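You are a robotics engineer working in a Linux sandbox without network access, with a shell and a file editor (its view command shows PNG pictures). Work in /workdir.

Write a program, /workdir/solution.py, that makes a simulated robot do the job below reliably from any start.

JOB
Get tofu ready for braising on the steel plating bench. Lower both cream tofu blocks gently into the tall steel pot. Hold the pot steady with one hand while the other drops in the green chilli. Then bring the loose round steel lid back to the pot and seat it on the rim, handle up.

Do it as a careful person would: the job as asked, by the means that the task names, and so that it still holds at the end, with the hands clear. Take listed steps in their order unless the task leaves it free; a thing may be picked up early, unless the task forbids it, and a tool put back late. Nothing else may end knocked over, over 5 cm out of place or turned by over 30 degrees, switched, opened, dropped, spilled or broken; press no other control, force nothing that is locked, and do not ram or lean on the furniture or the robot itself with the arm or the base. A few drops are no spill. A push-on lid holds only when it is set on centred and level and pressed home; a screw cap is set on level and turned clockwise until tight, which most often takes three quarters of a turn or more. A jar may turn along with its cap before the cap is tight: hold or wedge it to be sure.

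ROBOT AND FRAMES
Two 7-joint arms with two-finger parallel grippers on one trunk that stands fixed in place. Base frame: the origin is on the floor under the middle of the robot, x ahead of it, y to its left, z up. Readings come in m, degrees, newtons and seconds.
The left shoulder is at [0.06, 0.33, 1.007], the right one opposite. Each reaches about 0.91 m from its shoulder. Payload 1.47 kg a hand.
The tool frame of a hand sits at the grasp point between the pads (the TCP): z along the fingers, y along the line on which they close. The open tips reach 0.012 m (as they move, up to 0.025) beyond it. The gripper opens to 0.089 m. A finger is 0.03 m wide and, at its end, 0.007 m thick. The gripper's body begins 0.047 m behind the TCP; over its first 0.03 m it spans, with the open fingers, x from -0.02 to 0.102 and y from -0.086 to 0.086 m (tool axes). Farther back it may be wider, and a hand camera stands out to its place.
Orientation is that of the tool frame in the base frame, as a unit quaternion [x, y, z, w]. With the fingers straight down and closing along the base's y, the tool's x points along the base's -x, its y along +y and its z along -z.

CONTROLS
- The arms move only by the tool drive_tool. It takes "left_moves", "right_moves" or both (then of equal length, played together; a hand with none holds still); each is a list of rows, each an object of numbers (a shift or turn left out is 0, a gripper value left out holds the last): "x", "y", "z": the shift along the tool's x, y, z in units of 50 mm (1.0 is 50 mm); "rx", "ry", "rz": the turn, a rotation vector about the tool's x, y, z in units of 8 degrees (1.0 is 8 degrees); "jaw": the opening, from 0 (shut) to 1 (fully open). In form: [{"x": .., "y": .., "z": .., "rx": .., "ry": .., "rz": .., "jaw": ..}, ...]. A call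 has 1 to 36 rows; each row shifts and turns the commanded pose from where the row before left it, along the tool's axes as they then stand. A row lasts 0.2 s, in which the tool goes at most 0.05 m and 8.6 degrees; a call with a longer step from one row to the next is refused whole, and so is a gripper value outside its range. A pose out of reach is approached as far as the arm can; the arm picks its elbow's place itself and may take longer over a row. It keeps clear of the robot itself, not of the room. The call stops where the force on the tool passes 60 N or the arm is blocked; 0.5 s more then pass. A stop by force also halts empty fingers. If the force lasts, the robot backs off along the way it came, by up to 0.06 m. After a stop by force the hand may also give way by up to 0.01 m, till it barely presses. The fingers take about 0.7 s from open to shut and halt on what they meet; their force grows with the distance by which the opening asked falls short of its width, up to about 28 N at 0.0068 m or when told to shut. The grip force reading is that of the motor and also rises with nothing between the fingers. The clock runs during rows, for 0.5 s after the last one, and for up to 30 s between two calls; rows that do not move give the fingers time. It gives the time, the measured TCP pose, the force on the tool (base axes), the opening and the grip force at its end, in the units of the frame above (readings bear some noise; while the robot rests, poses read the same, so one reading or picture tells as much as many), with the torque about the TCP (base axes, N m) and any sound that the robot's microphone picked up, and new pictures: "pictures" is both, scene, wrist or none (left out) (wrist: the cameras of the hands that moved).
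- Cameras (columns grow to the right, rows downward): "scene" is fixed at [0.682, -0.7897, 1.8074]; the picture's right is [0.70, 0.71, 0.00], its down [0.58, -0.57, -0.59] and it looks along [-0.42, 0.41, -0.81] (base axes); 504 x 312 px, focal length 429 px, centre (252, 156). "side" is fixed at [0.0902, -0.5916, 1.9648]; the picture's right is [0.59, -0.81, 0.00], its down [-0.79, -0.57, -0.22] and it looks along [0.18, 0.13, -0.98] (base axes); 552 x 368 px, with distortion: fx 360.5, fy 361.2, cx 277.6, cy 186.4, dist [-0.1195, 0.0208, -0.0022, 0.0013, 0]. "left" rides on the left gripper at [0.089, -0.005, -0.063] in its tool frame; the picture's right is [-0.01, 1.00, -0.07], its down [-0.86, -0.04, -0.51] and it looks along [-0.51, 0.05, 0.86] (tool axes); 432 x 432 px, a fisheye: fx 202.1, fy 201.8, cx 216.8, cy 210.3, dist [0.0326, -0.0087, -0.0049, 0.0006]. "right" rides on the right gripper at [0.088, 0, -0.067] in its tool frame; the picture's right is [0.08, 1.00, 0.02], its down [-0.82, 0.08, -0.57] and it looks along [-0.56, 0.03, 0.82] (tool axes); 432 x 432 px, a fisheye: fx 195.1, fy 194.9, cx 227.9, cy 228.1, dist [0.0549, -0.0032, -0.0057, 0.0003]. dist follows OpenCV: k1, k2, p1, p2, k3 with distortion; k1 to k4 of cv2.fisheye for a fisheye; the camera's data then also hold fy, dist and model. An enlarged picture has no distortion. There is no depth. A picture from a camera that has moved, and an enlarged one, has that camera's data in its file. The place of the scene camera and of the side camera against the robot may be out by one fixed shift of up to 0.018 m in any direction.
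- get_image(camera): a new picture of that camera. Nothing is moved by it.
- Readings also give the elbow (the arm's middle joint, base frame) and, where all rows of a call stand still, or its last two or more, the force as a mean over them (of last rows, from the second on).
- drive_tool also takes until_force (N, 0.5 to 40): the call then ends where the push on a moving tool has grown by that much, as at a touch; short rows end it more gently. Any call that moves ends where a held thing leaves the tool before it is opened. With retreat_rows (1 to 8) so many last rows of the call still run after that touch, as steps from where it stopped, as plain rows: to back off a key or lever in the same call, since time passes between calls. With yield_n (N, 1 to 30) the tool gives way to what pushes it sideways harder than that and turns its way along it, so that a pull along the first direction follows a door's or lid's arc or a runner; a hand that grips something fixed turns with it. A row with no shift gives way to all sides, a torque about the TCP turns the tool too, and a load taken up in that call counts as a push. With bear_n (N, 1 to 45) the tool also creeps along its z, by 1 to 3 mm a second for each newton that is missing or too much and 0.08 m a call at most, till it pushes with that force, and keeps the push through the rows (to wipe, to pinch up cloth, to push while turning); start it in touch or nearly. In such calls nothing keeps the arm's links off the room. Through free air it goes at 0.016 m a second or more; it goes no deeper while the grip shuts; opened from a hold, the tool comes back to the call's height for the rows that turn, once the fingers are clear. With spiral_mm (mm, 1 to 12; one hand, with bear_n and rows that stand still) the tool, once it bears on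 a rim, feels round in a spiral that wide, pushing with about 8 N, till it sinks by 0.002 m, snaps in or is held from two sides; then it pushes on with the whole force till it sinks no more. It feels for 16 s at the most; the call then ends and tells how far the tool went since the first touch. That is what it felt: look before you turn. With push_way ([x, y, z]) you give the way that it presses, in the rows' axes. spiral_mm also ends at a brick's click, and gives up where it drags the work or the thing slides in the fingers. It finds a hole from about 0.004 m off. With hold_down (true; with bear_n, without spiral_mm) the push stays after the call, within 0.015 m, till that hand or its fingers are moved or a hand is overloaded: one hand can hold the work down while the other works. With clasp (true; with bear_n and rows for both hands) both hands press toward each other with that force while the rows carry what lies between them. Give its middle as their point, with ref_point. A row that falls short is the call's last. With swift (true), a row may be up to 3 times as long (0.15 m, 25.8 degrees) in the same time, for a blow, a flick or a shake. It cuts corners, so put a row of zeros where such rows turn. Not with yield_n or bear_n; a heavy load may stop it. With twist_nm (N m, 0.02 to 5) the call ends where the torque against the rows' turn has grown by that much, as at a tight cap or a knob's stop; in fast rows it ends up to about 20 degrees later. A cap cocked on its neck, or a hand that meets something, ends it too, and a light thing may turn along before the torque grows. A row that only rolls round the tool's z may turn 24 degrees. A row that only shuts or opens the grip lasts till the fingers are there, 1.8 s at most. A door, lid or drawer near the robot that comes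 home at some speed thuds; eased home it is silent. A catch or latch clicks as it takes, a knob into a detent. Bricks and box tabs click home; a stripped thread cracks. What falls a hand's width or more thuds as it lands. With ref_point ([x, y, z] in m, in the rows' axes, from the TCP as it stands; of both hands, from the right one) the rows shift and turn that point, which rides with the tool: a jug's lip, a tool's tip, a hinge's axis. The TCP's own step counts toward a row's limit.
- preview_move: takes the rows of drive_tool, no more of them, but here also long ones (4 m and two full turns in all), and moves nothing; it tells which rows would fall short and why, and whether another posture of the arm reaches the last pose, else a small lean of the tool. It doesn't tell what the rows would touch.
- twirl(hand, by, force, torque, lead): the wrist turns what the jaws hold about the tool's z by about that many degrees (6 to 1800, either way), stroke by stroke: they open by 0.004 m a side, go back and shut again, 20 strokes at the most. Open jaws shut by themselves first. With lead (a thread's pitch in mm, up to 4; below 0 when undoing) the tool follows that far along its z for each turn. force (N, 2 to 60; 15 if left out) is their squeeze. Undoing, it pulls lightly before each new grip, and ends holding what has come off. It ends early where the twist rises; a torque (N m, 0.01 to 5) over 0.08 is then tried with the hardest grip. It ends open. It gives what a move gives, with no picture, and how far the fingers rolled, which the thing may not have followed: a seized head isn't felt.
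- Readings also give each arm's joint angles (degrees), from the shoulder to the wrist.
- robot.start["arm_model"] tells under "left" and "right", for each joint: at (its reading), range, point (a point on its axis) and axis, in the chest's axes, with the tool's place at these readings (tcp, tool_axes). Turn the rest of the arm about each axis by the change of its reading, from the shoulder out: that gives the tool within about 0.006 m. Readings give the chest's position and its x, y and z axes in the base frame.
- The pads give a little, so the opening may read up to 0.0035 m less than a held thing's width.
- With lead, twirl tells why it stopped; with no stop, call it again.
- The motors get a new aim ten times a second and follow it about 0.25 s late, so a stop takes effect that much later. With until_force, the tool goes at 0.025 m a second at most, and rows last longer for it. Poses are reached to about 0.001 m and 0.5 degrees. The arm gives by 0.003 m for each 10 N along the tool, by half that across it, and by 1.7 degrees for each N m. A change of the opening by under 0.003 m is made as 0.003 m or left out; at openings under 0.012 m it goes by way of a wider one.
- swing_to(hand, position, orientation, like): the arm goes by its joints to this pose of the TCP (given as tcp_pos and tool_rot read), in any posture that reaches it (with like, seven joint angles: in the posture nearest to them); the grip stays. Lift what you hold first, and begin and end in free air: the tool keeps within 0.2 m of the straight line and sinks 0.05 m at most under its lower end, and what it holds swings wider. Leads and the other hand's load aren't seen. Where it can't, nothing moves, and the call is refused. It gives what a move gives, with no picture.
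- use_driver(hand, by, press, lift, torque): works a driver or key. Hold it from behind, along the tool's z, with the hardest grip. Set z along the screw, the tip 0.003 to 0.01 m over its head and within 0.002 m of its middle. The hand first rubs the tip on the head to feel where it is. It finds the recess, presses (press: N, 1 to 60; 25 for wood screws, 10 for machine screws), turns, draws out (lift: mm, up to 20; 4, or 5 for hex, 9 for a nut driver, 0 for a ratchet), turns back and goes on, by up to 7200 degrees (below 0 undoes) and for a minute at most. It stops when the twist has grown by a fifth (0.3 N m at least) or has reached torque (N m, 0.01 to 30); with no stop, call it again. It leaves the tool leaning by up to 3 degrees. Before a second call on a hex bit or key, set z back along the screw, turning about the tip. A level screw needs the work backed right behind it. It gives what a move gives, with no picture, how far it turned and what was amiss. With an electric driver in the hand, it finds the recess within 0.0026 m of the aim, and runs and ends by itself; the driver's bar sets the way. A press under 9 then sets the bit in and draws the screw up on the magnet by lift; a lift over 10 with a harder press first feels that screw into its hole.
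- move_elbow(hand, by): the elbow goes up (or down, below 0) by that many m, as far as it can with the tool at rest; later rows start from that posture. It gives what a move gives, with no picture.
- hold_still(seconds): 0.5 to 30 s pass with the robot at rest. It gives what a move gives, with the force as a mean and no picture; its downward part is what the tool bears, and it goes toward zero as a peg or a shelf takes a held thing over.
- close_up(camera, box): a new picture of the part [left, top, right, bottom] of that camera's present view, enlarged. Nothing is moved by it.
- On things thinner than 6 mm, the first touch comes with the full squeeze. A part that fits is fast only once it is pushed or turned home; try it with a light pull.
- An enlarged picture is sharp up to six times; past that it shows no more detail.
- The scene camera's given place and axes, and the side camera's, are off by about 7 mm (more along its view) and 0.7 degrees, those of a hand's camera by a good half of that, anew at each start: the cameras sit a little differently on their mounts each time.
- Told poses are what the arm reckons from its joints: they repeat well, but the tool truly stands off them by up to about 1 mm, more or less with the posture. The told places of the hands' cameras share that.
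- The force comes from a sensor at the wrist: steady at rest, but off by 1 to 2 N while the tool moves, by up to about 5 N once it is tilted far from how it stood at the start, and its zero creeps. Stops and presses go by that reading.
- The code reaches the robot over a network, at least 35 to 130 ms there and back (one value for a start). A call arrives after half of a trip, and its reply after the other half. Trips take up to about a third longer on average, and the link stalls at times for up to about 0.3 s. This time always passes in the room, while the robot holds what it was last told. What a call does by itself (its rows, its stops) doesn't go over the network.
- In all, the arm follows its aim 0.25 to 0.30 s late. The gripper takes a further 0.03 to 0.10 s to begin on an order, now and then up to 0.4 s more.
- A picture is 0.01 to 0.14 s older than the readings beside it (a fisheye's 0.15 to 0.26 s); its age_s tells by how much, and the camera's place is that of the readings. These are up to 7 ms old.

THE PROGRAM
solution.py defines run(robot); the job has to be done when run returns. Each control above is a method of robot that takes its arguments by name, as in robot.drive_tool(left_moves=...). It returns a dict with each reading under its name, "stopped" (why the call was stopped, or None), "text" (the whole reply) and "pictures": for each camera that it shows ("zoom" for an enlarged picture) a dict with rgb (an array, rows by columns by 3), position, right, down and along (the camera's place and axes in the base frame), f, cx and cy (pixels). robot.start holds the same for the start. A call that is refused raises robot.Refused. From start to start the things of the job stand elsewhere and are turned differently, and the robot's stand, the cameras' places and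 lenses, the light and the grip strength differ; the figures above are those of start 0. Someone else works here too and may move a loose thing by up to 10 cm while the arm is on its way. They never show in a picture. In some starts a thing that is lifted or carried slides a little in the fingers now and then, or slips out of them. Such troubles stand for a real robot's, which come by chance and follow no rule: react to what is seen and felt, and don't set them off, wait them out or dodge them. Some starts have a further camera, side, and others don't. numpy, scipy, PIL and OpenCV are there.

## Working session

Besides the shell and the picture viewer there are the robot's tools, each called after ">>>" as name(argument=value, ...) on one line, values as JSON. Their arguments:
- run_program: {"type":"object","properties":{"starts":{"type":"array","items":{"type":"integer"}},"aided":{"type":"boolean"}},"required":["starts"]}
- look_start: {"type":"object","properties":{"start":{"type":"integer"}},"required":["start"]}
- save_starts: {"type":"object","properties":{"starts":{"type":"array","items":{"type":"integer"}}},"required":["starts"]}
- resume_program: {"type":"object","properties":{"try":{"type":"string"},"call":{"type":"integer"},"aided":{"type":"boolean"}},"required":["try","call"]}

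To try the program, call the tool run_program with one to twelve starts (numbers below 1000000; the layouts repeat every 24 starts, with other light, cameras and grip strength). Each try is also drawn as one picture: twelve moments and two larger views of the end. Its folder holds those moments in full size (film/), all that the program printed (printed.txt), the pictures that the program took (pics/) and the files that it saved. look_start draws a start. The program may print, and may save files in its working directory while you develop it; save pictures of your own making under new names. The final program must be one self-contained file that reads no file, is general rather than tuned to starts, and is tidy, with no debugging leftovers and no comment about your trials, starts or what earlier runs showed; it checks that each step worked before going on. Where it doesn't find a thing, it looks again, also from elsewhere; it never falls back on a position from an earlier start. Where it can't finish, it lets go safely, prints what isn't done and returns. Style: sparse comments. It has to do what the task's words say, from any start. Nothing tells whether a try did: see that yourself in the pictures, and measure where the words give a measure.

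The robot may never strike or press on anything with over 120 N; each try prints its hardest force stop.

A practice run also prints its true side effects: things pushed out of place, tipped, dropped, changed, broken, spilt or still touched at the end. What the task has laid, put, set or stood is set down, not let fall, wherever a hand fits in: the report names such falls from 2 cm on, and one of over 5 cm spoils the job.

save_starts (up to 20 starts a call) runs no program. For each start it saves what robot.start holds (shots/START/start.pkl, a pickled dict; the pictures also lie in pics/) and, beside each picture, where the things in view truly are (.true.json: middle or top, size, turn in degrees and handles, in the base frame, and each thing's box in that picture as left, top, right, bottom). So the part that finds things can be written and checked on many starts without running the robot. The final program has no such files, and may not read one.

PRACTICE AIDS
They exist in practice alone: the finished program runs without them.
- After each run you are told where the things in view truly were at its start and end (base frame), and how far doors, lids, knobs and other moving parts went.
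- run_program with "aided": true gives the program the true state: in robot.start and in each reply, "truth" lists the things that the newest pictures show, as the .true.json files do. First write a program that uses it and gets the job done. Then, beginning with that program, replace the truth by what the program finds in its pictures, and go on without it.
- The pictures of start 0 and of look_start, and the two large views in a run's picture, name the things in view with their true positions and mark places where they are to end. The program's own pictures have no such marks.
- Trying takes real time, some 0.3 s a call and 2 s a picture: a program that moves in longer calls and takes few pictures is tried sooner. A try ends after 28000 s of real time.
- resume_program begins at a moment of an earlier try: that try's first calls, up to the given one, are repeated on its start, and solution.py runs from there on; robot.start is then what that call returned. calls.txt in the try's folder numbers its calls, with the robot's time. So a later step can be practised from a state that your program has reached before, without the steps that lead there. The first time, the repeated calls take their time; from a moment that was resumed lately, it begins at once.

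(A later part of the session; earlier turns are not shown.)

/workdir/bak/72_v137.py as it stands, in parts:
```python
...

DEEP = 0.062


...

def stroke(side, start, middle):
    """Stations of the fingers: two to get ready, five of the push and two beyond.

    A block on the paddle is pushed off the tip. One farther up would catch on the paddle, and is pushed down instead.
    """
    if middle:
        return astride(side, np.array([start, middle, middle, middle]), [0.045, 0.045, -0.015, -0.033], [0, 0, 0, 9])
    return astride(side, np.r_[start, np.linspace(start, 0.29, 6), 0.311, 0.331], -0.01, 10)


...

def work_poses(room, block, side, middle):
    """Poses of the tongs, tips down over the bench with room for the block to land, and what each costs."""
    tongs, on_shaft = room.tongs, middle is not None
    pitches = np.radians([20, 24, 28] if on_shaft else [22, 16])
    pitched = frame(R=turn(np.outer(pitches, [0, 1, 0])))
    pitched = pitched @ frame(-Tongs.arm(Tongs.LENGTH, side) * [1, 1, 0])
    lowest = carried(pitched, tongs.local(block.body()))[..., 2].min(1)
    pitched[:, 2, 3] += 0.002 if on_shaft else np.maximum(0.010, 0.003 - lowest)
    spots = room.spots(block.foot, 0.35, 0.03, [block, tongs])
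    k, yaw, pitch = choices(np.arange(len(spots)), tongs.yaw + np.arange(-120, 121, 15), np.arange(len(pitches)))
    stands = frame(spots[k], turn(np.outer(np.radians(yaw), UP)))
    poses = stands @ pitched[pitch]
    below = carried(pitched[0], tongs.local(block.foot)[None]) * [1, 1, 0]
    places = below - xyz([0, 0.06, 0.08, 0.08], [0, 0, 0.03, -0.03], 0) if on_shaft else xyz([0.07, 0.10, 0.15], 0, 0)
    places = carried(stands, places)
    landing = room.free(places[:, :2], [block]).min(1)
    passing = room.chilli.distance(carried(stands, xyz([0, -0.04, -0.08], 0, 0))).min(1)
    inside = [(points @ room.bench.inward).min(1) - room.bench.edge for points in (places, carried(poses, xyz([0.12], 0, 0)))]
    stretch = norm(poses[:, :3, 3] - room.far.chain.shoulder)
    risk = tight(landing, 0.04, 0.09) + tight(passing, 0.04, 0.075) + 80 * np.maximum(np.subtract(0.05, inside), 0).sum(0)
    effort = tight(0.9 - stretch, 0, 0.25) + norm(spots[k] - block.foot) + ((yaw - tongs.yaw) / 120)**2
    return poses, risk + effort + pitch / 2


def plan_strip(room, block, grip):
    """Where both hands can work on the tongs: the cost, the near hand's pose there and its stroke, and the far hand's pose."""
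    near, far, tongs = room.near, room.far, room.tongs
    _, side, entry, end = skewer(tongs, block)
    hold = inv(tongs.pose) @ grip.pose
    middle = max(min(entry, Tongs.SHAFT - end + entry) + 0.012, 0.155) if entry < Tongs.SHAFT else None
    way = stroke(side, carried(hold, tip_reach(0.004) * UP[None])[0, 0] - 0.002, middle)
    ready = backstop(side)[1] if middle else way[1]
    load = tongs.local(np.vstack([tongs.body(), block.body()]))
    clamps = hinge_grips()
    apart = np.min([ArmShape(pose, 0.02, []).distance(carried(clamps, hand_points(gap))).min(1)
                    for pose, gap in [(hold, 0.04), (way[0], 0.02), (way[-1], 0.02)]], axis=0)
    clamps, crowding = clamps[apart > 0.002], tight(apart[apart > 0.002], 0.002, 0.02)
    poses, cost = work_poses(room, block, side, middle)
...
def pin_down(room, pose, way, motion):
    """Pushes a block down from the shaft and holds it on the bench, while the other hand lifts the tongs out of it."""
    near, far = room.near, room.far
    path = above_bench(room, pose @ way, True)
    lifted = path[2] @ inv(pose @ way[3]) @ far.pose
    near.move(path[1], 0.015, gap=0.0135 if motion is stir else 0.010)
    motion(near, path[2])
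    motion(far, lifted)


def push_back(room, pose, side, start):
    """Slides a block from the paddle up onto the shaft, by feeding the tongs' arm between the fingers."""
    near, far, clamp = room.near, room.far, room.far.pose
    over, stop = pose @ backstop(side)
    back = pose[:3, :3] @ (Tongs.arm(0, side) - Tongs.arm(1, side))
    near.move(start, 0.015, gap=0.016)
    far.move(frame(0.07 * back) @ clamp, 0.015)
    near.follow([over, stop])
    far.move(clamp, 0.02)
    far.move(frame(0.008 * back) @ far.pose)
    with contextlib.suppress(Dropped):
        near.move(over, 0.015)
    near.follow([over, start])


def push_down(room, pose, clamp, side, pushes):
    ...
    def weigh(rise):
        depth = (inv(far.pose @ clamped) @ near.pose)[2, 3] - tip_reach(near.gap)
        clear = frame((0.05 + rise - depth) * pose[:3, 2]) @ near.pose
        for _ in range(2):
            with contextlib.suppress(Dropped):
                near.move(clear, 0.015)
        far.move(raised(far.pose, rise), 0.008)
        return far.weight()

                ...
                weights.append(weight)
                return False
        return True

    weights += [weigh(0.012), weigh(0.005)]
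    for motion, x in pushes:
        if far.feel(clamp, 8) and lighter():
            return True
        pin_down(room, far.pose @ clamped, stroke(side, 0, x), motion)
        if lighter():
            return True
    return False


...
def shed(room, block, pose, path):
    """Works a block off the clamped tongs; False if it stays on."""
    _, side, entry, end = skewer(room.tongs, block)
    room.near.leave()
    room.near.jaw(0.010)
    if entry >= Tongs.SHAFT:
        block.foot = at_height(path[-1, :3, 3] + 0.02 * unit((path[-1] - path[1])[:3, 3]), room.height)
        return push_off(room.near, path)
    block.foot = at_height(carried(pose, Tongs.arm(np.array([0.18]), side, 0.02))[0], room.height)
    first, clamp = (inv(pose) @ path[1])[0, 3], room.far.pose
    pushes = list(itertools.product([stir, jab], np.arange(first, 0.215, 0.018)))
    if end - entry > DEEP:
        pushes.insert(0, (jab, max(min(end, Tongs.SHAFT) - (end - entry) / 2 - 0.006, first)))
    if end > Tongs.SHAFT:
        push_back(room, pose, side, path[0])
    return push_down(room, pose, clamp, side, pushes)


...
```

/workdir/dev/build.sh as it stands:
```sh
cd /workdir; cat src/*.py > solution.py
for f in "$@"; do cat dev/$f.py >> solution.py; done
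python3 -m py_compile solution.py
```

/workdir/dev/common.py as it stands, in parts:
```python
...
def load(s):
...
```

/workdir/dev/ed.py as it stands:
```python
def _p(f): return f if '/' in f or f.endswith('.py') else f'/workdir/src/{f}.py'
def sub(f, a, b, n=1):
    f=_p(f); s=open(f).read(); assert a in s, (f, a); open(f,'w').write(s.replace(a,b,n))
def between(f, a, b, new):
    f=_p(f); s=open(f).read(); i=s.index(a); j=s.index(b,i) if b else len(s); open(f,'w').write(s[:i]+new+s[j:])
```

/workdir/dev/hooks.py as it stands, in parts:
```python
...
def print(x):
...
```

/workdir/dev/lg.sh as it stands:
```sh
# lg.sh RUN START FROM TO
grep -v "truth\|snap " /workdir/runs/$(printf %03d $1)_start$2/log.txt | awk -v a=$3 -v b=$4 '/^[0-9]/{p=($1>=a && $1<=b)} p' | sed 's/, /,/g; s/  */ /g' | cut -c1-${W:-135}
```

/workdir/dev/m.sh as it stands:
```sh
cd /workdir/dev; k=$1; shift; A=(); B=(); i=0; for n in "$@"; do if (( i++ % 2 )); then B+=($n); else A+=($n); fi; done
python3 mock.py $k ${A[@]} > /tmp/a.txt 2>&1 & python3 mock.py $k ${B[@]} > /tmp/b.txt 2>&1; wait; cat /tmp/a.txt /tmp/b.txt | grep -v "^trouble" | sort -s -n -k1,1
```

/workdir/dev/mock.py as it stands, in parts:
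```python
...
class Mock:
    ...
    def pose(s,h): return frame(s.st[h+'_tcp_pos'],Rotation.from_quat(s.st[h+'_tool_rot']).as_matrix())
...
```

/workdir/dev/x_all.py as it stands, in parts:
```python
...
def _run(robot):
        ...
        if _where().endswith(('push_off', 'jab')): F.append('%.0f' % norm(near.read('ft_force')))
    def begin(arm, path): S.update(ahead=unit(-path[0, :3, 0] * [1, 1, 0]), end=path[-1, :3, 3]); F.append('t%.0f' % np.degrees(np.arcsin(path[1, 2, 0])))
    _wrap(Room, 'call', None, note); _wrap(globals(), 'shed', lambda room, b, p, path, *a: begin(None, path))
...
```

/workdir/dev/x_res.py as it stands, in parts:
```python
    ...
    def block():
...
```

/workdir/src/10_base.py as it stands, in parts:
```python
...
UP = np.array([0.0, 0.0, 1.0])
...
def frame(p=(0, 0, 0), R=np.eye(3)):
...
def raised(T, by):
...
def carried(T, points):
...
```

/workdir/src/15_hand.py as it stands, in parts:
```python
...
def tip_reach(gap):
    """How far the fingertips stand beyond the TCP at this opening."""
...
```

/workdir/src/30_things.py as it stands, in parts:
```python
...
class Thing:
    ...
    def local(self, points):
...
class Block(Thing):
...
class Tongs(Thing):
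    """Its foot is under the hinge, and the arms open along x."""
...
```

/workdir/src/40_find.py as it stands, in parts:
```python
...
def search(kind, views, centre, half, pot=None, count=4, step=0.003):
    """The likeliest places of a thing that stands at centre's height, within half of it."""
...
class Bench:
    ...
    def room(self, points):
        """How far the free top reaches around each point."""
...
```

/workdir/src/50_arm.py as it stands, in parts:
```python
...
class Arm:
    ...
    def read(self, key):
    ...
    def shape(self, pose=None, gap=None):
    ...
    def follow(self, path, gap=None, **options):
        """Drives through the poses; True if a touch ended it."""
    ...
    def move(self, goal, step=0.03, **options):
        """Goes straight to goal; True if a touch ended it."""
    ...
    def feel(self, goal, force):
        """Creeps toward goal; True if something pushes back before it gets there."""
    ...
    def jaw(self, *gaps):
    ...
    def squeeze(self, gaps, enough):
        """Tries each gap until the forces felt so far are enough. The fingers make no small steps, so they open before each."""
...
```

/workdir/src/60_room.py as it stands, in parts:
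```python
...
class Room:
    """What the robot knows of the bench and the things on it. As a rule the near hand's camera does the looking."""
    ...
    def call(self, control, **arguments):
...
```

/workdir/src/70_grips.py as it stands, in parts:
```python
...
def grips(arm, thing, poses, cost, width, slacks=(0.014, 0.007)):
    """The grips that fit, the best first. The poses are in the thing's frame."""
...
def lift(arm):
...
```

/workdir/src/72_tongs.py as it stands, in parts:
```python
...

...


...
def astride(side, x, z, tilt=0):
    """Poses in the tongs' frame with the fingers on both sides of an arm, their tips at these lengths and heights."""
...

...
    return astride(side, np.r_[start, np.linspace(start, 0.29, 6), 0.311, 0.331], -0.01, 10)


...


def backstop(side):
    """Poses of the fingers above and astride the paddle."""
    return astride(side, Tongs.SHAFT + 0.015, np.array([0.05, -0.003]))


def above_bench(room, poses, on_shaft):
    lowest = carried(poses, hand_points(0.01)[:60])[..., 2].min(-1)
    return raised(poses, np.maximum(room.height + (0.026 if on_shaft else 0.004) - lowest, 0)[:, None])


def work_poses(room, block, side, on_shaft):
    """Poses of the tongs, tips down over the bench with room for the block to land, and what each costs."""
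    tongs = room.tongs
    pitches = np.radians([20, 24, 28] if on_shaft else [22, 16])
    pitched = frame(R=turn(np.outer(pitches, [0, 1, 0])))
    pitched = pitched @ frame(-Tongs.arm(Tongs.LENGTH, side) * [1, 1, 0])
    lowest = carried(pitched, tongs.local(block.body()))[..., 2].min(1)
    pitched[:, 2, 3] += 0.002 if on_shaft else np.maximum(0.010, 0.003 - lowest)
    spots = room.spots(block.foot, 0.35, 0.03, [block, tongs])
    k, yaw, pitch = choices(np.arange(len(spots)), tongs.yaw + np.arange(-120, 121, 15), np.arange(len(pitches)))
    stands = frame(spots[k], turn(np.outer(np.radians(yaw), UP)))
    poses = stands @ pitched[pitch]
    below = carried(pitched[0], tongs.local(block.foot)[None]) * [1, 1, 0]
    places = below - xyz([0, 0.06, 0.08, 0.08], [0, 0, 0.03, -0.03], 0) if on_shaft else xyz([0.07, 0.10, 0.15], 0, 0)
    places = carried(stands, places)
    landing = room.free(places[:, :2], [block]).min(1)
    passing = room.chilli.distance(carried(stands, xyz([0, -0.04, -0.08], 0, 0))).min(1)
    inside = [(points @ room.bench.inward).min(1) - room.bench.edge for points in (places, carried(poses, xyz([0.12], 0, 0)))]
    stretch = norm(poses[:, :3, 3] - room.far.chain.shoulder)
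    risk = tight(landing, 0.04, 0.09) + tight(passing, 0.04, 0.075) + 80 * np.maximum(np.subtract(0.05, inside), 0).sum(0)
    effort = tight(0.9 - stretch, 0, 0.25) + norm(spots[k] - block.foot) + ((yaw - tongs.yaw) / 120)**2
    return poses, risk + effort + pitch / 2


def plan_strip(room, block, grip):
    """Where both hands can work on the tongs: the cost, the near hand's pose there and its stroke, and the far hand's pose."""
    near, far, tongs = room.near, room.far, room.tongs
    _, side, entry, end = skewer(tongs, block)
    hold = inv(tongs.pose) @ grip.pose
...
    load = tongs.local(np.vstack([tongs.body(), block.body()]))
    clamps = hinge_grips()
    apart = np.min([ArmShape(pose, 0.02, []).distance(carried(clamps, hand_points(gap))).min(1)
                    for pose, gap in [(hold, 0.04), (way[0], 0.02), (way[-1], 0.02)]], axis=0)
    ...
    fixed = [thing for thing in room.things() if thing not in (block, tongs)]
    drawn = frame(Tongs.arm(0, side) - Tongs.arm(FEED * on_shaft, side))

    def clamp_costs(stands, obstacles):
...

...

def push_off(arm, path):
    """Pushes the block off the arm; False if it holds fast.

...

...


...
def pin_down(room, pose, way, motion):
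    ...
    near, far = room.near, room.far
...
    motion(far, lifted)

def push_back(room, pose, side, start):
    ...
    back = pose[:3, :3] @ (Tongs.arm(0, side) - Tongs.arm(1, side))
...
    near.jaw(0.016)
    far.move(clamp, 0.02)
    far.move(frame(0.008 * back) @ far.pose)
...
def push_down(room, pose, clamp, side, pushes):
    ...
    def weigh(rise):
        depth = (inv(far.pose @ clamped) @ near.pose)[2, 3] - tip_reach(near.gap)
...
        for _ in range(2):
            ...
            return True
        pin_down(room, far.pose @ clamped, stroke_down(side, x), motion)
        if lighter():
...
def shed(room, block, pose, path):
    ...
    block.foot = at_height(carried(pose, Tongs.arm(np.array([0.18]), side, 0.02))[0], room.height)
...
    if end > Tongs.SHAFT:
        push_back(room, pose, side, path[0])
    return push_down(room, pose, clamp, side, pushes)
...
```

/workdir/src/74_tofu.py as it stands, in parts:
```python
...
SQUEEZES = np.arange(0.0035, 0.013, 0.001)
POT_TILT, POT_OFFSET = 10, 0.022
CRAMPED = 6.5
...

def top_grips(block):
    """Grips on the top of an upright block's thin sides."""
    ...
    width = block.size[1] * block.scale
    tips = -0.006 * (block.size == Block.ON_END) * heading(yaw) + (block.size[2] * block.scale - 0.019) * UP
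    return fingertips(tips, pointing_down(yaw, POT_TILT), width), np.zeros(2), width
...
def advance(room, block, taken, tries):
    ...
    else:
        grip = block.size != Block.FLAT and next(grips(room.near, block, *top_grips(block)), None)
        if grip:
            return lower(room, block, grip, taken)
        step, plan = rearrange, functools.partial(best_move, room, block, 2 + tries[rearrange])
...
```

```bash
cd /workdir; cp src/72_tongs.py bak/72_v137.py; cat > dev/e_.py <<'E'
from ed import *
sub('72_tongs','''    near.move(start, 0.015, gap=0.016)
    far.move(frame(0.07 * back) @ clamp, 0.015)
    near.follow([over, stop])
''','''    near.move(start, 0.015, gap=0.026)
    far.move(frame(FEED * back) @ clamp, 0.015)
    near.follow([over, over, stop])
    near.jaw(0.016)
''')
sub('72_tongs','clear = frame((0.05 + rise - depth) * pose[:3, 2]) @ near.pose','clear = raised(near.pose, 0.055 + rise - depth)')
sub('72_tongs','DEEP = 0.062\n','DEEP, FEED = 0.062, 0.062\nPUSHES = np.linspace(0.155, 0.203, 4)\n')
between('72_tongs','def stroke(','def backstop(','''def stroke_along(side, start):
    """Stations of the fingers that push a block off the tip: two to get ready, five of the push and two beyond."""
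    return astride(side, np.r_[start, np.linspace(start, 0.29, 6), 0.311, 0.331], -0.01, 10)


def stroke_down(side, x):
    """Stations of the fingers that push a block down from the shaft: above it, past the shaft, and well past."""
    return astride(side, np.full(3, x), [0.045, -0.015, -0.033], [0, 0, 9])


''')
sub('72_tongs','def work_poses(room, block, side, middle):','def work_poses(room, block, side, on_shaft):')
sub('72_tongs','tongs, on_shaft = room.tongs, middle is not None','tongs = room.tongs')
between('72_tongs','    middle = max(min(entry','    load = tongs.local(','''    on_shaft, held_at = entry < Tongs.SHAFT, carried(hold, tip_reach(0.004) * UP[None])[:, 0] - 0.002
    way = np.vstack([astride(side, held_at, 0.045), stroke_down(side, PUSHES[0])]) if on_shaft else stroke_along(side, held_at[0])
    ready = backstop(side)[1] if on_shaft else way[1]
''')
s=open('/workdir/src/72_tongs.py').read()
a=s.index('def plan_strip');b=s.index('def push_off')
s=s[:a]+s[a:b].replace('middle','on_shaft').replace('0.07 if on_shaft else 0','FEED * on_shaft')+s[b:]
open('/workdir/src/72_tongs.py','w').write(s)
sub('72_tongs','''    path = above_bench(room, pose @ way, True)
    lifted = path[2] @ inv(pose @ way[3]) @ far.pose
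    near.move(path[1], 0.015, gap=0.0135 if motion is stir else 0.010)
    motion(near, path[2])
''','''    above, pinned, _ = above_bench(room, pose @ way, True)
    lifted = pinned @ inv(pose @ way[-1]) @ far.pose
    near.move(above, 0.015, gap=0.0135 if motion is stir else 0.010)
    motion(near, pinned)
''')
sub('72_tongs','stroke(side, 0, x), motion','stroke_down(side, x), motion')
between('72_tongs','    first, clamp = ','    if end > Tongs.SHAFT:\n        push_back','''    clamp, length = room.far.pose, end - entry
    entry = min(entry, Tongs.SHAFT - length)
    pushes = [(jab, max(entry + length / 2 - 0.006, PUSHES[0]))] if length > DEEP else []
    pushes += [(stir, x) for x in np.arange(max(entry + 0.012, PUSHES[0]), 0.208, 0.018)]
    pushes += itertools.product([jab, stir, jab], PUSHES)
''')
sub('x_all.py',"path[2, 2, 0]","path[1, 2, 0]")
E
cd dev; python3 e_.py; cd ..; bash dev/build.sh; cd dev; python3 t_s.py 0 1 3 12 17 22 4 5 8 13 14 16 19; cd ..; bash dev/build.sh hooks world x_var x_all x_p
```

```text
0 [ 0.011 -1.     0.194  0.23 ] ('c4.6', array([ 0.52, -0.29,  0.93]), 'pitch 20') 0s
1 [ 0.015 -1.     0.164  0.232] ('c4.6', array([ 0.49, -0.33,  0.92]), 'pitch 20') 3s
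3 [ 0.015 -1.     0.194  0.26 ] ('c4.4', array([ 0.52, -0.2 ,  0.93]), 'pitch 20') 2s
12 [ 0.014 -1.     0.166  0.212] ('c5.5', array([ 0.49, -0.35,  0.94]), 'pitch 20') 1s
17 [ 0.014 -1.     0.178  0.232] ('c3.2', array([ 0.5 , -0.32,  0.93]), 'pitch 20') 3s
22 [ 0.015 -1.     0.168  0.226] ('c6.5', array([ 0.62, -0.12,  0.93]), 'pitch 20') 2s
4 [ 0.015 -1.     0.216  0.272] ('c2.7', array([ 0.6 , -0.2 ,  0.88]), 'pitch 32') 2s
5 [0.012 1.    0.228 0.268] ('c2.1', array([ 0.59, -0.2 ,  0.88]), 'pitch 32') 0s
8 [0.015 1.    0.236 0.272] ('c9.9', array([ 0.45, -0.2 ,  0.89]), 'pitch 32') 1s
13 [ 0.015 -1.     0.22   0.272] ('c3.1', array([ 0.5 , -0.2 ,  0.88]), 'pitch 32') 1s
14 [ 0.015 -1.     0.208  0.262] ('c2.3', array([ 0.58, -0.2 ,  0.88]), 'pitch 32') 4s
16 [ 0.003 -1.     0.266  0.272] None 0s
19 [ 0.01  -1.     0.232  0.268] ('c5.1', array([ 0.54, -0.22,  0.88]), 'pitch 32') 2s
```

```bash
cd /workdir; bash dev/build.sh; timeout 500 bash dev/m.sh tcl 1 4 12 18 2>&1 | tail -12 | cut -c1-250; bash dev/build.sh hooks
```

```text
1 <tof 1.4> e <tof 0.0> lower <ton 0.7> <tof 0.2> e !UNR[-175, -22, 154, 75, 31, 126, 31] 0.000 sw <tof 0.0> lower <chi 0.0> hold_1.0 e <lid 0.7> e | 14s 1936rows
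4 <tof 0.3> <tof 0.0> sw <tof 0.0> lower <ton 0.2> <tof 0.8> <tof 0.0> lower <chi 1.1> hold_0.9 e <lid 0.1> e | 13s 953rows
12 <tof 1.1> <tof 0.0> e <tof 0.0> lower <ton 0.7> <tof 0.6> <tof 0.0> lower <chi 0.9> e hold_0.9 xl !UNR[189, 22, -135, 133, -49, -25, 153] 0.000 sw <lid 0.0> e | 16s 1971rows
18 <tof 0.6> e <tof 0.0> lower <ton 0.2> nudge <tof 0.2> <tof 0.0> lower <chi 0.3> hold_1.0 <lid 0.0> | 8s 764rows
```

```bash
cd /workdir; bash dev/build.sh hooks; grep -c "dev hooks" solution.py; grep -c "probe" solution.py
```

```text
1
0
```

>>> run_program(starts=[300,305,306,310,311,312,313,315])

```text
start 300: the program ran to its end; ended at 760 s after 385 calls; force stops 0; side effects: none; picture: runs/138_start300/film.png
truly, at the start (base frame, m): tofu block middle [0.508, -0.411, 0.844]; soup pot middle [0.401, -0.507, 0.919], turned -47.0 degrees; tofu block middle [0.612, -0.323, 0.845]; chilli middle [0.673, -0.225, 0.839], turned -160.0 degrees; pot lid middle [0.1, -0.675, 0.849], turned -179.0 degrees
truly, at the end (base frame, m): tofu block middle [0.43, -0.49, 0.869]; soup pot middle [0.402, -0.507, 0.919], turned -47.0 degrees; tofu block middle [0.372, -0.524, 0.869]; chilli middle [0.397, -0.503, 0.844], turned -66.0 degrees; pot lid middle [0.401, -0.508, 1.029], turned 130.0 degrees
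truly, parts that move: induction plate heat dial turns from 210 (shut) to 0 (open) degrees: 210 at the start, 210 to 210 on the way, 210 at the end; microwave time dial turns from 0 (shut) to 330 (open) degrees: 0 at the start, 0 to 0 on the way, 0 at the end
215: right hand lost what it held.
229: right hand lost what it held.
243: right hand lost what it held.
257: right hand lost what it held.

start 305: the program ran to its end; ended at 619 s after 323 calls; force stops 0; side effects: none; picture: runs/138_start305/film.png
truly, at the start (base frame, m): tofu block middle [0.521, -0.342, 0.841]; soup pot middle [0.424, -0.532, 0.916], turned 113.0 degrees; tofu block middle [0.615, -0.251, 0.841]; chilli middle [0.301, -0.364, 0.836], turned 3.0 degrees; pot lid middle [0.115, -0.644, 0.846], turned 74.0 degrees
truly, at the end (base frame, m): tofu block middle [0.453, -0.515, 0.866]; soup pot middle [0.424, -0.532, 0.916], turned 113.0 degrees; tofu block middle [0.398, -0.553, 0.866]; chilli middle [0.448, -0.557, 0.877], turned -93.0 degrees; pot lid middle [0.426, -0.531, 1.026], turned -70.0 degrees
truly, parts that move: induction plate heat dial turns from 210 (shut) to 0 (open) degrees: 210 at the start, 210 to 210 on the way, 210 at the end; microwave time dial turns from 0 (shut) to 330 (open) degrees: 0 at the start, 0 to 0 on the way, 0 at the end

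start 306: the program ran to its end; ended at 620 s after 329 calls; force stops 0; side effects: none; picture: runs/138_start306/film.png
truly, at the start (base frame, m): tofu block middle [0.531, -0.388, 0.826]; soup pot middle [0.434, -0.552, 0.901], turned 139.0 degrees; tofu block middle [0.621, -0.294, 0.827]; chilli middle [0.574, -0.16, 0.821], turned 47.0 degrees; pot lid middle [0.192, -0.633, 0.831], turned 160.0 degrees
truly, at the end (base frame, m): tofu block middle [0.462, -0.535, 0.851]; soup pot middle [0.434, -0.552, 0.901], turned 139.0 degrees; tofu block middle [0.412, -0.578, 0.852]; chilli middle [0.43, -0.549, 0.826], turned 117.0 degrees; pot lid middle [0.435, -0.553, 1.011], turned -40.0 degrees
truly, parts that move: induction plate heat dial turns from 210 (shut) to 0 (open) degrees: 210 at the start, 210 to 210 on the way, 210 at the end; microwave time dial turns from 0 (shut) to 330 (open) degrees: 0 at the start, 0 to 0 on the way, 0 at the end

start 310: the program ran to its end; ended at 641 s after 331 calls; force stops 0; side effects: none; picture: runs/138_start310/film.png
truly, at the start (base frame, m): tofu block middle [0.57, -0.284, 0.839]; soup pot middle [0.43, -0.391, 0.915], turned 58.0 degrees; tofu block middle [0.656, -0.186, 0.84]; chilli middle [0.694, -0.07, 0.835], turned 177.0 degrees; pot lid middle [0.234, -0.567, 0.845], turned 61.0 degrees
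truly, at the end (base frame, m): tofu block middle [0.443, -0.357, 0.865]; soup pot middle [0.43, -0.391, 0.915], turned 58.0 degrees; tofu block middle [0.417, -0.425, 0.865]; chilli middle [0.434, -0.387, 0.837], turned -7.0 degrees; pot lid middle [0.43, -0.392, 1.025], turned 60.0 degrees
truly, parts that move: induction plate heat dial turns from 210 (shut) to 0 (open) degrees: 210 at the start, 210 to 210 on the way, 210 at the end

start 311: the program ran to its end; ended at 683 s after 353 calls; force stops 0; side effects: none; picture: runs/138_start311/film.png
truly, at the start (base frame, m): tofu block middle [0.559, -0.263, 0.843]; soup pot middle [0.475, -0.398, 0.918], turned -41.0 degrees; tofu block middle [0.638, -0.16, 0.843]; chilli middle [0.624, -0.041, 0.838], turned -172.0 degrees; pot lid middle [0.193, -0.636, 0.848], turned 88.0 degrees
truly, at the end (base frame, m): tofu block middle [0.485, -0.365, 0.868]; soup pot middle [0.475, -0.397, 0.918], turned -41.0 degrees; tofu block middle [0.467, -0.435, 0.869]; chilli middle [0.474, -0.4, 0.841], turned 171.0 degrees; pot lid middle [0.473, -0.396, 1.028], turned 140.0 degrees
truly, parts that move: induction plate heat dial turns from 210 (shut) to 0 (open) degrees: 210 at the start, 210 to 210 on the way, 210 at the end

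start 312: the program ran to its end; ended at 649 s after 335 calls; force stops 0; side effects: none; picture: runs/138_start312/film.png
truly, at the start (base frame, m): tofu block middle [0.524, -0.366, 0.834]; soup pot middle [0.385, -0.459, 0.909], turned 83.0 degrees; tofu block middle [0.623, -0.277, 0.834]; chilli middle [0.562, -0.183, 0.829], turned -128.0 degrees; pot lid middle [0.065, -0.669, 0.839], turned -112.0 degrees
truly, at the end (base frame, m): tofu block middle [0.394, -0.426, 0.859]; soup pot middle [0.385, -0.459, 0.909], turned 83.0 degrees; tofu block middle [0.376, -0.489, 0.859]; chilli middle [0.392, -0.464, 0.832], turned 160.0 degrees; pot lid middle [0.386, -0.457, 1.019], turned 79.0 degrees
truly, parts that move: induction plate heat dial turns from 210 (shut) to 0 (open) degrees: 210 at the start, 210 to 210 on the way, 210 at the end; microwave time dial turns from 0 (shut) to 330 (open) degrees: 0 at the start, 0 to 0 on the way, 0 at the end

start 313: the program ran to its end; ended at 631 s after 342 calls; force stops 0; side effects: none; picture: runs/138_start313/film.png
truly, at the start (base frame, m): tofu block middle [0.534, -0.345, 0.827]; soup pot middle [0.403, -0.518, 0.902], turned 144.0 degrees; tofu block middle [0.629, -0.252, 0.827]; chilli middle [0.536, -0.165, 0.822], turned -124.0 degrees; pot lid middle [0.159, -0.637, 0.832], turned 115.0 degrees
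truly, at the end (base frame, m): tofu block middle [0.433, -0.502, 0.852]; soup pot middle [0.404, -0.518, 0.902], turned 144.0 degrees; tofu block middle [0.375, -0.535, 0.852]; chilli middle [0.401, -0.51, 0.83], turned 129.0 degrees; pot lid middle [0.405, -0.518, 1.012], turned 140.0 degrees
truly, parts that move: induction plate heat dial turns from 210 (shut) to 0 (open) degrees: 210 at the start, 210 to 210 on the way, 210 at the end; microwave time dial turns from 0 (shut) to 330 (open) degrees: 0 at the start, 0 to 0 on the way, 0 at the end
63: right hand lost what it held.
308: lid or something near it has moved.

start 315: the program ran to its end; ended at 637 s after 347 calls; force stops 0; side effects: none; picture: runs/138_start315/film.png
truly, at the start (base frame, m): tofu block middle [0.557, -0.275, 0.833]; soup pot middle [0.424, -0.371, 0.908], turned 125.0 degrees; tofu block middle [0.644, -0.175, 0.833]; chilli middle [0.56, -0.065, 0.828], turned 129.0 degrees; pot lid middle [0.262, -0.527, 0.838], turned 159.0 degrees
truly, at the end (base frame, m): tofu block middle [0.436, -0.339, 0.858]; soup pot middle [0.424, -0.37, 0.908], turned 125.0 degrees; tofu block middle [0.413, -0.405, 0.858]; chilli middle [0.434, -0.367, 0.896], turned 45.0 degrees; pot lid middle [0.424, -0.371, 1.018], turned 120.0 degrees
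truly, parts that move: induction plate heat dial turns from 210 (shut) to 0 (open) degrees: 210 at the start, 210 to 210 on the way, 210 at the end
```

```bash
cd /workdir; cp -r src bak/src138; cat src/*.py > bak/v138.py; for s in 300 305 306 310 311 312 313 315; do echo -n "$s: "; grep -E "pin_down/move|weight left|push_off/move|blocked|SOUND" runs/138_start$s/log.txt | awk '/pin_down\/move/{printf "P "} /weight/{printf "%s ", $3} /push_off/{printf "A "} /blocked/{printf "BLOCKED(%s) ", $1} /SOUND/{printf "SOUND "}'; python3 - <<E
import re
m=max((sum(float(v)**2 for v in re.search(r'F\[(.*?)\]',l).group(1).split(','))**.5,l.split()[2][-40:]) for l in open('runs/138_start$s/log.txt') if ' F[' in l)
print(' max %.0f %s'%m)
E
done; grep -c '!!!' runs/138_start300/log.txt; cat dev/f.sh; bash dev/f.sh 138 300 200 300 | grep -v "snap\|travel\|fit \|find \|skewer" | cut -c1-120 | head -70
```

```text
300: 3.8 3.7 P 3.0 2.8  max 13 vance/strip/shed/push_down/pin_down/stir
305: 2.9 2.9 P 2.7 P 2.8 P 1.8 1.9  max 9 vance/strip/shed/push_down/pin_down/stir
306: 2.5 2.3 P 2.4 P 2.1 P 1.2 1.2  max 11 vance/strip/shed/push_down/pin_down/stir
310: 2.7 2.5 P 2.6 P 2.6 P 1.6 1.8  max 10 vance/strip/shed/push_down/pin_down/stir
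311: 2.3 2.4 P 2.4 P 1.9 2.4 P 2.1 P 2.2 P 1.2 1.1  max 9 vance/strip/shed/push_down/pin_down/stir
312: 3.7 4.0 P 3.0 3.0  max 10 vance/strip/shed/push_down/pin_down/stir
313: 3.1 3.3 P 3.5 P 3.4 P 3.4 P 2.5 2.3  max 9 advance/strip/shed/push_back/move
315: 1.0 1.1 P 1.0 P 1.1 P 1.0 P -0.3 -0.0  max 6 advance/strip/shed/push_back/move
4
W=400 bash /workdir/dev/lg.sh $1 $2 $3 $4 | grep -v "skewer\|find\|fit " | sed 's/advance\///; s/strip\///; s/ q\[[^]]*\]//; s/\(\.[0-9][0-9][0-9]\)[0-9]/\1/g; s/\b0\././g; s/ [0-9]*s / /' | cut -c1-130
200 rearrange/set_down/let_go/jaw r[.530,-.278,.878] F[-.4,.1,.2] g61.9/.1 
201 rearrange/set_down/let_go/move r[.53,-.278,.939] F[-.4,.1,.0] g62.4/.0 
202 locate/inspect/look/unwind r[.529,-.277,1.188] F[-.5,.3,-.1] g62.4/.0 
203 locate/inspect/look/unwind/swing r[.447,-.286,1.189] F[-.4,.3,-.2] g61.9/.1 
212 lower/pick/move r[.514,-.268,.937] F[-.5,.5,.2] g44.5/.1 
213 lower/pick/feel/move r[.513,-.269,.902] F[.0,.1,.7] g44.5/.2 
214 lower/pick/squeeze/jaw r[.513,-.269,.903] F[.1,.3,1.8] g25.2/6.6 
215 lower/lift/move r[.513,-.268,.945] F[-.4,.1,-.3] g26.0/.0 the held thing left the tool
!!! Trying again,since the right hand lost what it held.
216 recovering/clear_hands/let_go/jaw r[.513,-.268,.946] F[-.3,.2,.0] g30.0/.1 
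217 recovering/clear_hands/let_go/move r[.513,-.268,1.059] F[-.2,.2,-.2] g30.0/.1 
226 lower/pick/move r[.499,-.288,.937] F[-.5,.0,-.2] g44.0/.0 
227 lower/pick/feel/move r[.499,-.288,.903] F[-.4,.0,.6] g44.0/.1 
228 lower/pick/squeeze/jaw r[.499,-.288,.903] F[-.2,-.1,1.6] g27.7/4.3 
229 lower/lift/move r[.499,-.288,.940] F[-.5,.5,-.1] g26.0/.0 the held thing left the tool
!!! Trying again,since the right hand lost what it held.
230 recovering/clear_hands/let_go/jaw r[.499,-.289,.940] F[-.6,.3,-.4] g30.0/.1 
231 recovering/clear_hands/let_go/move r[.498,-.289,1.059] F[-.4,.2,-.5] g30.0/.1 
240 lower/pick/move r[.482,-.262,.937] F[-.5,.3,-.2] g44.0/.0 
241 lower/pick/feel/move r[.482,-.263,.903] F[-.1,.4,.5] g44.0/.5 
242 lower/pick/squeeze/jaw r[.482,-.262,.903] F[-.1,.1,1.7] g28.0/4.0 
243 lower/lift/move r[.482,-.263,.939] F[-.2,.2,-.1] g26.9/.7 the held thing left the tool
!!! Trying again,since the right hand lost what it held.
244 recovering/clear_hands/let_go/jaw r[.482,-.263,.939] F[-.4,.2,-.2] g30.8/.0 
245 recovering/clear_hands/let_go/move r[.481,-.263,1.059] F[-.3,.2,-.3] g30.8/.0 
254 lower/pick/move r[.466,-.282,.937] F[-.6,.1,-.5] g44.0/.0 
255 lower/pick/feel/move r[.466,-.281,.903] F[-.2,-.2,.4] g44.0/.2 
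256 lower/pick/squeeze/jaw r[.467,-.282,.903] F[-.2,-.3,1.9] g26.0/6.3 
257 lower/lift/move r[.467,-.282,.943] F[-.4,.2,-.4] g26.9/.0 the held thing left the tool
!!! Trying again,since the right hand lost what it held.
258 recovering/clear_hands/let_go/jaw r[.466,-.282,.943] F[-.4,.1,-.5] g30.8/.1 
259 recovering/clear_hands/let_go/move r[.466,-.282,1.060] F[-.4,.3,-.5] g30.8/.0 
268 rearrange/pick/move r[.471,-.284,.894] F[-.3,.2,-.7] g61.6/.2 
269 rearrange/pick/feel/move r[.471,-.284,.861] F[-.5,.2,-.5] g61.6/.2 
270 rearrange/pick/squeeze/jaw r[.471,-.284,.861] F[.1,-.1,1.2] g45.6/3.4 
271 rearrange/lift/move r[.471,-.284,.905] F[-.7,-.3,-1.4] g45.6/3.0 
275 rearrange/set_down/feel/move r[.455,-.324,.871] F[.1,.1,-.8] g45.6/2.9 TOUCH
276 rearrange/set_down/feel/move r[.455,-.323,.870] F[.0,.0,.2] g45.6/3.5 TOUCH
277 rearrange/set_down/let_go/jaw r[.455,-.323,.870] F[-.1,-.1,-.4] g61.6/.0 
278 rearrange/set_down/let_go/move r[.455,-.324,.930] F[.1,.3,-.6] g61.6/.0 
279 locate/inspect/look/unwind r[.456,-.323,1.189] F[.0,-.1,-.4] g61.6/.0 
280 locate/inspect/look/unwind/swing r[.471,-.272,1.189] F[-.1,.2,-.6] g61.6/.1 
289 lower/pick/move r[.439,-.333,.937] F[-.4,.0,-.5] g43.7/.1 
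290 lower/pick/feel/move r[.440,-.333,.903] F[-.4,.1,-.6] g43.7/.1 
291 lower/pick/squeeze/jaw r[.440,-.333,.903] F[-.6,.1,.0] g26.0/4.1 
292 lower/lift/move r[.439,-.333,.948] F[-.4,.0,-1.7] g25.5/3.7 
297 lower/hover_over_pot/move r[.381,-.519,1.108] F[-.5,-.2,-1.7] g25.5/2.8 
298 lower/feel/move r[.381,-.519,.966] F[-.5,-.2,-1.5] g25.5/3.9 
299 lower/feel/move r[.380,-.519,.910] F[-.4,.0,-.7] g26.0/4.0 TOUCH
300 lower/let_go/jaw r[.381,-.519,.910] F[-.4,-.1,-.6] g33.9/.1 
```

```bash
cd /workdir; grep -n "snap" runs/138_start300/log.txt | sed -n '20,50p' | awk '{printf "%s:%s ", $3, $4}' | sed 's/tofu_into_pot\///g; s/advance\///g'; echo; python3 - <<'E'
import pickle,cv2,numpy as np
d=pickle.load(open('/workdir/runs/138_start300/rec.pkl','rb'))
S=[s for s in d['snaps'] if 'pick' in s['where'] and 'tofu' in s['where']][-7:]
ims=[]
for s in S:
    im=s['pics'][1]['rgb']; h,w=im.shape[:2]; c=int(h*.33)
    ims.append(cv2.resize(im[h//2-c:h//2+c,w//2-c:w//2+c],(180,180)))
cv2.imwrite('/workdir/v/a.png',np.hstack(ims)[...,::-1])
E
```

```text
19:locate/inspect/look 20:strip/pick 21:strip/look 22:locate/inspect/look 23:rearrange/pick 24:locate/inspect/look 25:lower/pick 26:locate/inspect/look 27:lower/pick 28:locate/inspect/look 29:lower/pick 30:locate/inspect/look 31:lower/pick 32:locate/inspect/look 33:rearrange/pick 34:locate/inspect/look 35:lower/pick 36:lower/hover_over_pot 37:landed_in_pot/locate/inspect/look 38:landed_in_pot 39:restore/locate/inspect/look 40:locate/inspect/look 41:pick 42:hold_pot/locate/inspect/look 43:hold_pot 44:landed_in_pot/locate/inspect/look 45:landed_in_pot 46:locate/inspect/look 47:pick 48:seat_lid 49:locate/inspect/look 
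  File "<stdin>", line 8, in <module>
    return _nx.concatenate(arrs, 1, dtype=dtype, casting=casting)
           ~~~~~~~~~~~~~~~^^^^^^^^^^^^^^^^^^^^^^^^^^^^^^^^^^^^^^^
ValueError: need at least one array to concatenate
```

View /workdir/v/a.png

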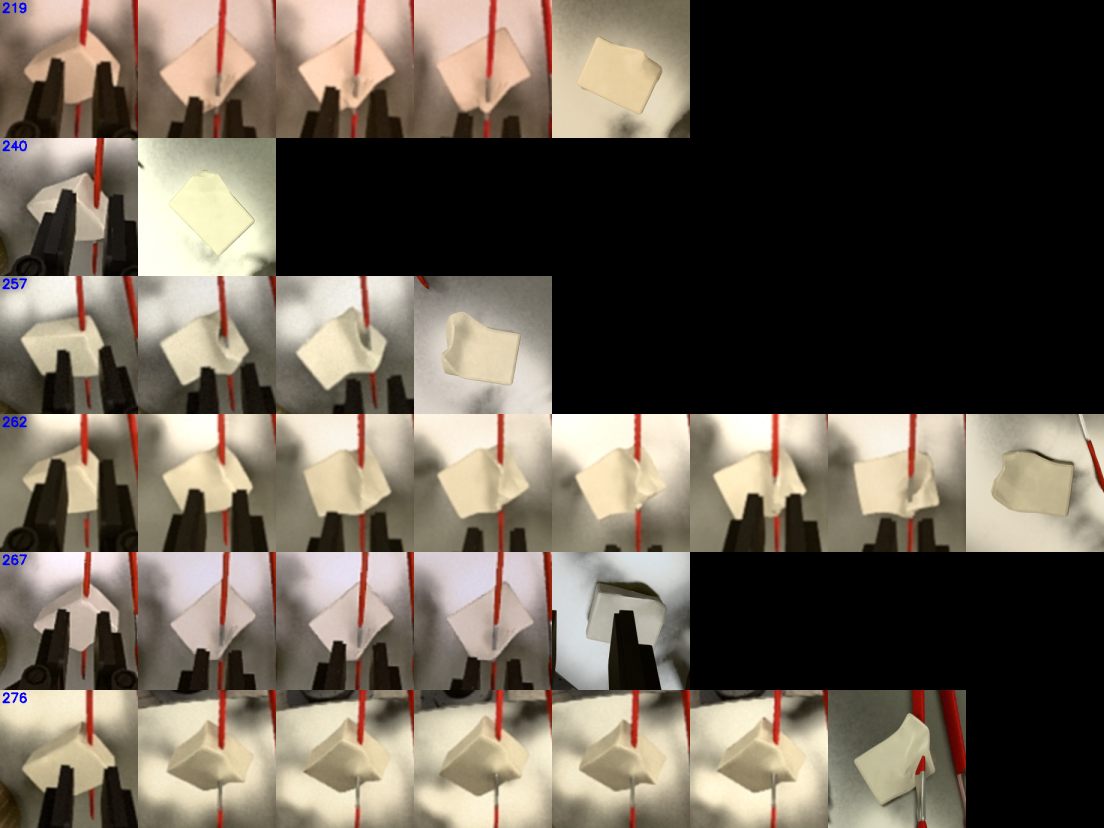

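```bash
cd /workdir; python3 - <<'E'
import pickle,cv2,numpy as np,glob
def crop(s,f=.33,n=165):
    im=s['pics'][1]['rgb']; h,w=im.shape[:2]; c=int(h*f)
    return cv2.resize(im[h//2-c:h//2+c,w//2-c:w//2+c],(n,n))
d=pickle.load(open('/workdir/runs/138_start300/rec.pkl','rb'))
r1=[crop(d['snaps'][i],f) for i,f in [(22,.18),(23,.33),(24,.18),(25,.33),(27,.33),(29,.33),(33,.33),(35,.33)]]
r2=[]
for f in sorted(glob.glob('/workdir/runs/138_*/rec.pkl')):
    S=[s for s in pickle.load(open(f,'rb'))['snaps'] if s['where'].endswith('landed_in_pot')]
    r2.append(crop(S[-1],.48))
cv2.imwrite('/workdir/v/a.png',np.vstack([np.hstack(r1),np.hstack(r2)])[...,::-1])
E
```

```text
(no output)
```

View /workdir/v/a.png

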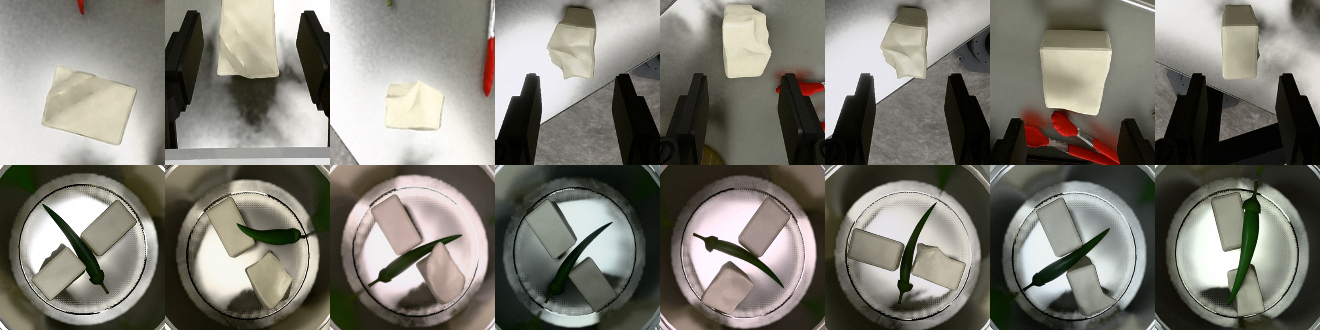

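```bash
cd /workdir; cat > dev/e_.py <<'E'
from ed import *
sub('74_tofu','def top_grips(block):','def top_grips(block, depth=0.019):')
sub('74_tofu','block.scale - 0.019) * UP','block.scale - depth) * UP')
sub('74_tofu','''        grip = block.size != Block.FLAT and next(grips(room.near, block, *top_grips(block)), None)
        if grip:
''','''        options = top_grips(block, GRIP_DEPTHS[tries[lower] % len(GRIP_DEPTHS)])
        grip = block.size != Block.FLAT and next(grips(room.near, block, *options), None)
        if grip:
            tries[lower] += 1
''')
sub('74_tofu','depth=0.019','depth=GRIP_DEPTHS[0]')
sub('74_tofu','POT_TILT, POT_OFFSET =','GRIP_DEPTHS = 0.019, 0.019, 0.028, 0.031\nPOT_TILT, POT_OFFSET =')
E
cd dev; python3 e_.py; cd ..; cat > dev/x_deep.py <<'E'

def _run(robot):
    room = Room(robot); a = room.near; room.height = 0.829
    a.feel(raised(a.pose, 0.903 - 0.009 - a.pose[2, 3]), 4)
    _print('z', a.pose[2, 3], a.read('ft_force'))
    a.squeeze(0.030 - SQUEEZES, lambda f: f[-1] > 3.3)
    _print(a.gap, a.read('finger_force'), a.read('ft_force'))
    lift(a); a.move(raised(a.pose, 0.1), 0.025); room.call('hold_still', seconds=10)
    _print(a.gap, a.read('finger_force'), a.read('ft_force'))
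E
bash dev/build.sh hooks x_deep; grep "^22[56] " runs/138_start300/log.txt | cut -c1-120; t=$(grep "^226 " runs/138_start300/log.txt | awk '{print $2}' | tr -d s); head -3 runs/138_start300/calls.txt | cut -c1-100; grep -E "\b($((t-1))|$t|$((t+1)))\.[0-9]" runs/138_start300/calls.txt | cut -c1-110
```

```text
226 473s advance/lower/pick/move r[0.4995, -0.2889, 0.9377] F[-0.5, 0.0, -0.2] g44.0/0.0 q[9, -4, -8, 127, 11, 56, -94] 
1 15.0 s swing_to
2 18.9 s swing_to
3 20.0 s hold_still
223 472.1 s hold_still
224 472.2 s get_image
225 472.4 s close_up
226 473.4 s drive_tool
```

>>> resume_program(try="138_start300", call=226)

```text
start 300: the program ran to its end; ended at 480 s after 3 calls; force stops 0; side effects: none; picture: runs/139_start300/film.png
truly, at the start (base frame, m): tofu block middle [0.508, -0.411, 0.844]; soup pot middle [0.401, -0.507, 0.919], turned -47.0 degrees; tofu block middle [0.612, -0.323, 0.845]; chilli middle [0.673, -0.225, 0.839], turned -160.0 degrees; pot lid middle [0.1, -0.675, 0.849], turned -179.0 degrees
truly, at the end (base frame, m): tofu block middle [0.43, -0.49, 0.869]; soup pot middle [0.401, -0.507, 0.919], turned -47.0 degrees; tofu block middle [0.482, -0.272, 0.863]; chilli middle [0.673, -0.225, 0.839], turned -160.0 degrees; pot lid middle [0.1, -0.675, 0.849], turned -179.0 degrees; tongs middle [0.68, -0.376, 0.844], turned -170.0 degrees; induction plate heat dial middle [0.618, -0.539, 0.866], turned to 210.0 degrees (shut 210.0, open 0.0); rice bowl middle [0.404, -0.427, 0.641], turned -9.0 degrees; side plate middle [0.567, -0.345, 0.609], turned 80.0 degrees; side plate middle [0.751, -0.065, 0.864], turned 169.0 degrees; side plate middle [0.751, -0.065, 0.853], turned -50.0 degrees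; side plate middle [0.752, -0.065, 0.842], turned 164.0 degrees; rice bowl middle [0.404, -0.426, 0.627], turned -127.0 degrees; side plate middle [0.568, -0.344, 0.598], turned -147.0 degrees; rice bowl middle [0.404, -0.427, 0.613], turned -150.0 degrees; side plate middle [0.568, -0.344, 0.576], turned -95.0 degrees
truly, parts that move: induction plate heat dial turns from 210 (shut) to 0 (open) degrees: 210 at the start, 210 to 210 on the way, 210 at the end; microwave time dial turns from 0 (shut) to 330 (open) degrees: 0 at the start, 0 to 0 on the way, 0 at the end
z 0.8943 [-0.1  0.1  1.1]
0.0283 8.5 [-0.6 -0.3  2.4]
<run_path>.Dropped: the right hand lost what it held
```

```bash
cd /workdir; cat runs/139_start300/log.txt | head -4 | cut -c1-150; cat > dev/x_deep.py <<'E'

def _run(robot):
    room = Room(robot); a = room.near; room.height = 0.829; P = []
    def pic():
        P.append(robot.get_image(camera='right')['pictures']['right']['rgb'][90:350, 100:360]); cv2.imwrite('strip.png', np.hstack(P)[..., ::-1])
        _print(a.pose[2, 3], a.gap, a.read('finger_force'), a.read('ft_force'))
    a.feel(raised(a.pose, 0.903 - a.pose[2, 3]), 4); pic()
    a.squeeze(0.030 - SQUEEZES, lambda f: f[-1] > 3.3); pic()
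    room.call('hold_still', seconds=2); pic()
    for k in (0.006, 0.02):
        with contextlib.suppress(Dropped): a.move(raised(a.pose, k), 0.004)
        pic()
E
bash dev/build.sh hooks x_deep
```

```text
1 476s move r[0.4996, -0.2892, 0.8943] F[-0.1, 0.1, 1.1] g44.5/0.6 q[9, 0, -8, 130, 12, 49, -96] 
2 479s jaw r[0.4997, -0.2896, 0.8948] F[-0.6, -0.3, 2.4] g28.3/8.5 q[9, 0, -8, 130, 12, 50, -96] 
3 480s move r[0.4991, -0.2894, 0.9393] F[-0.2, 0.1, -0.1] g25.5/0.1 q[9, -4, -8, 126, 11, 57, -93] the held thing left the tool
Traceback (most recent call last):
```

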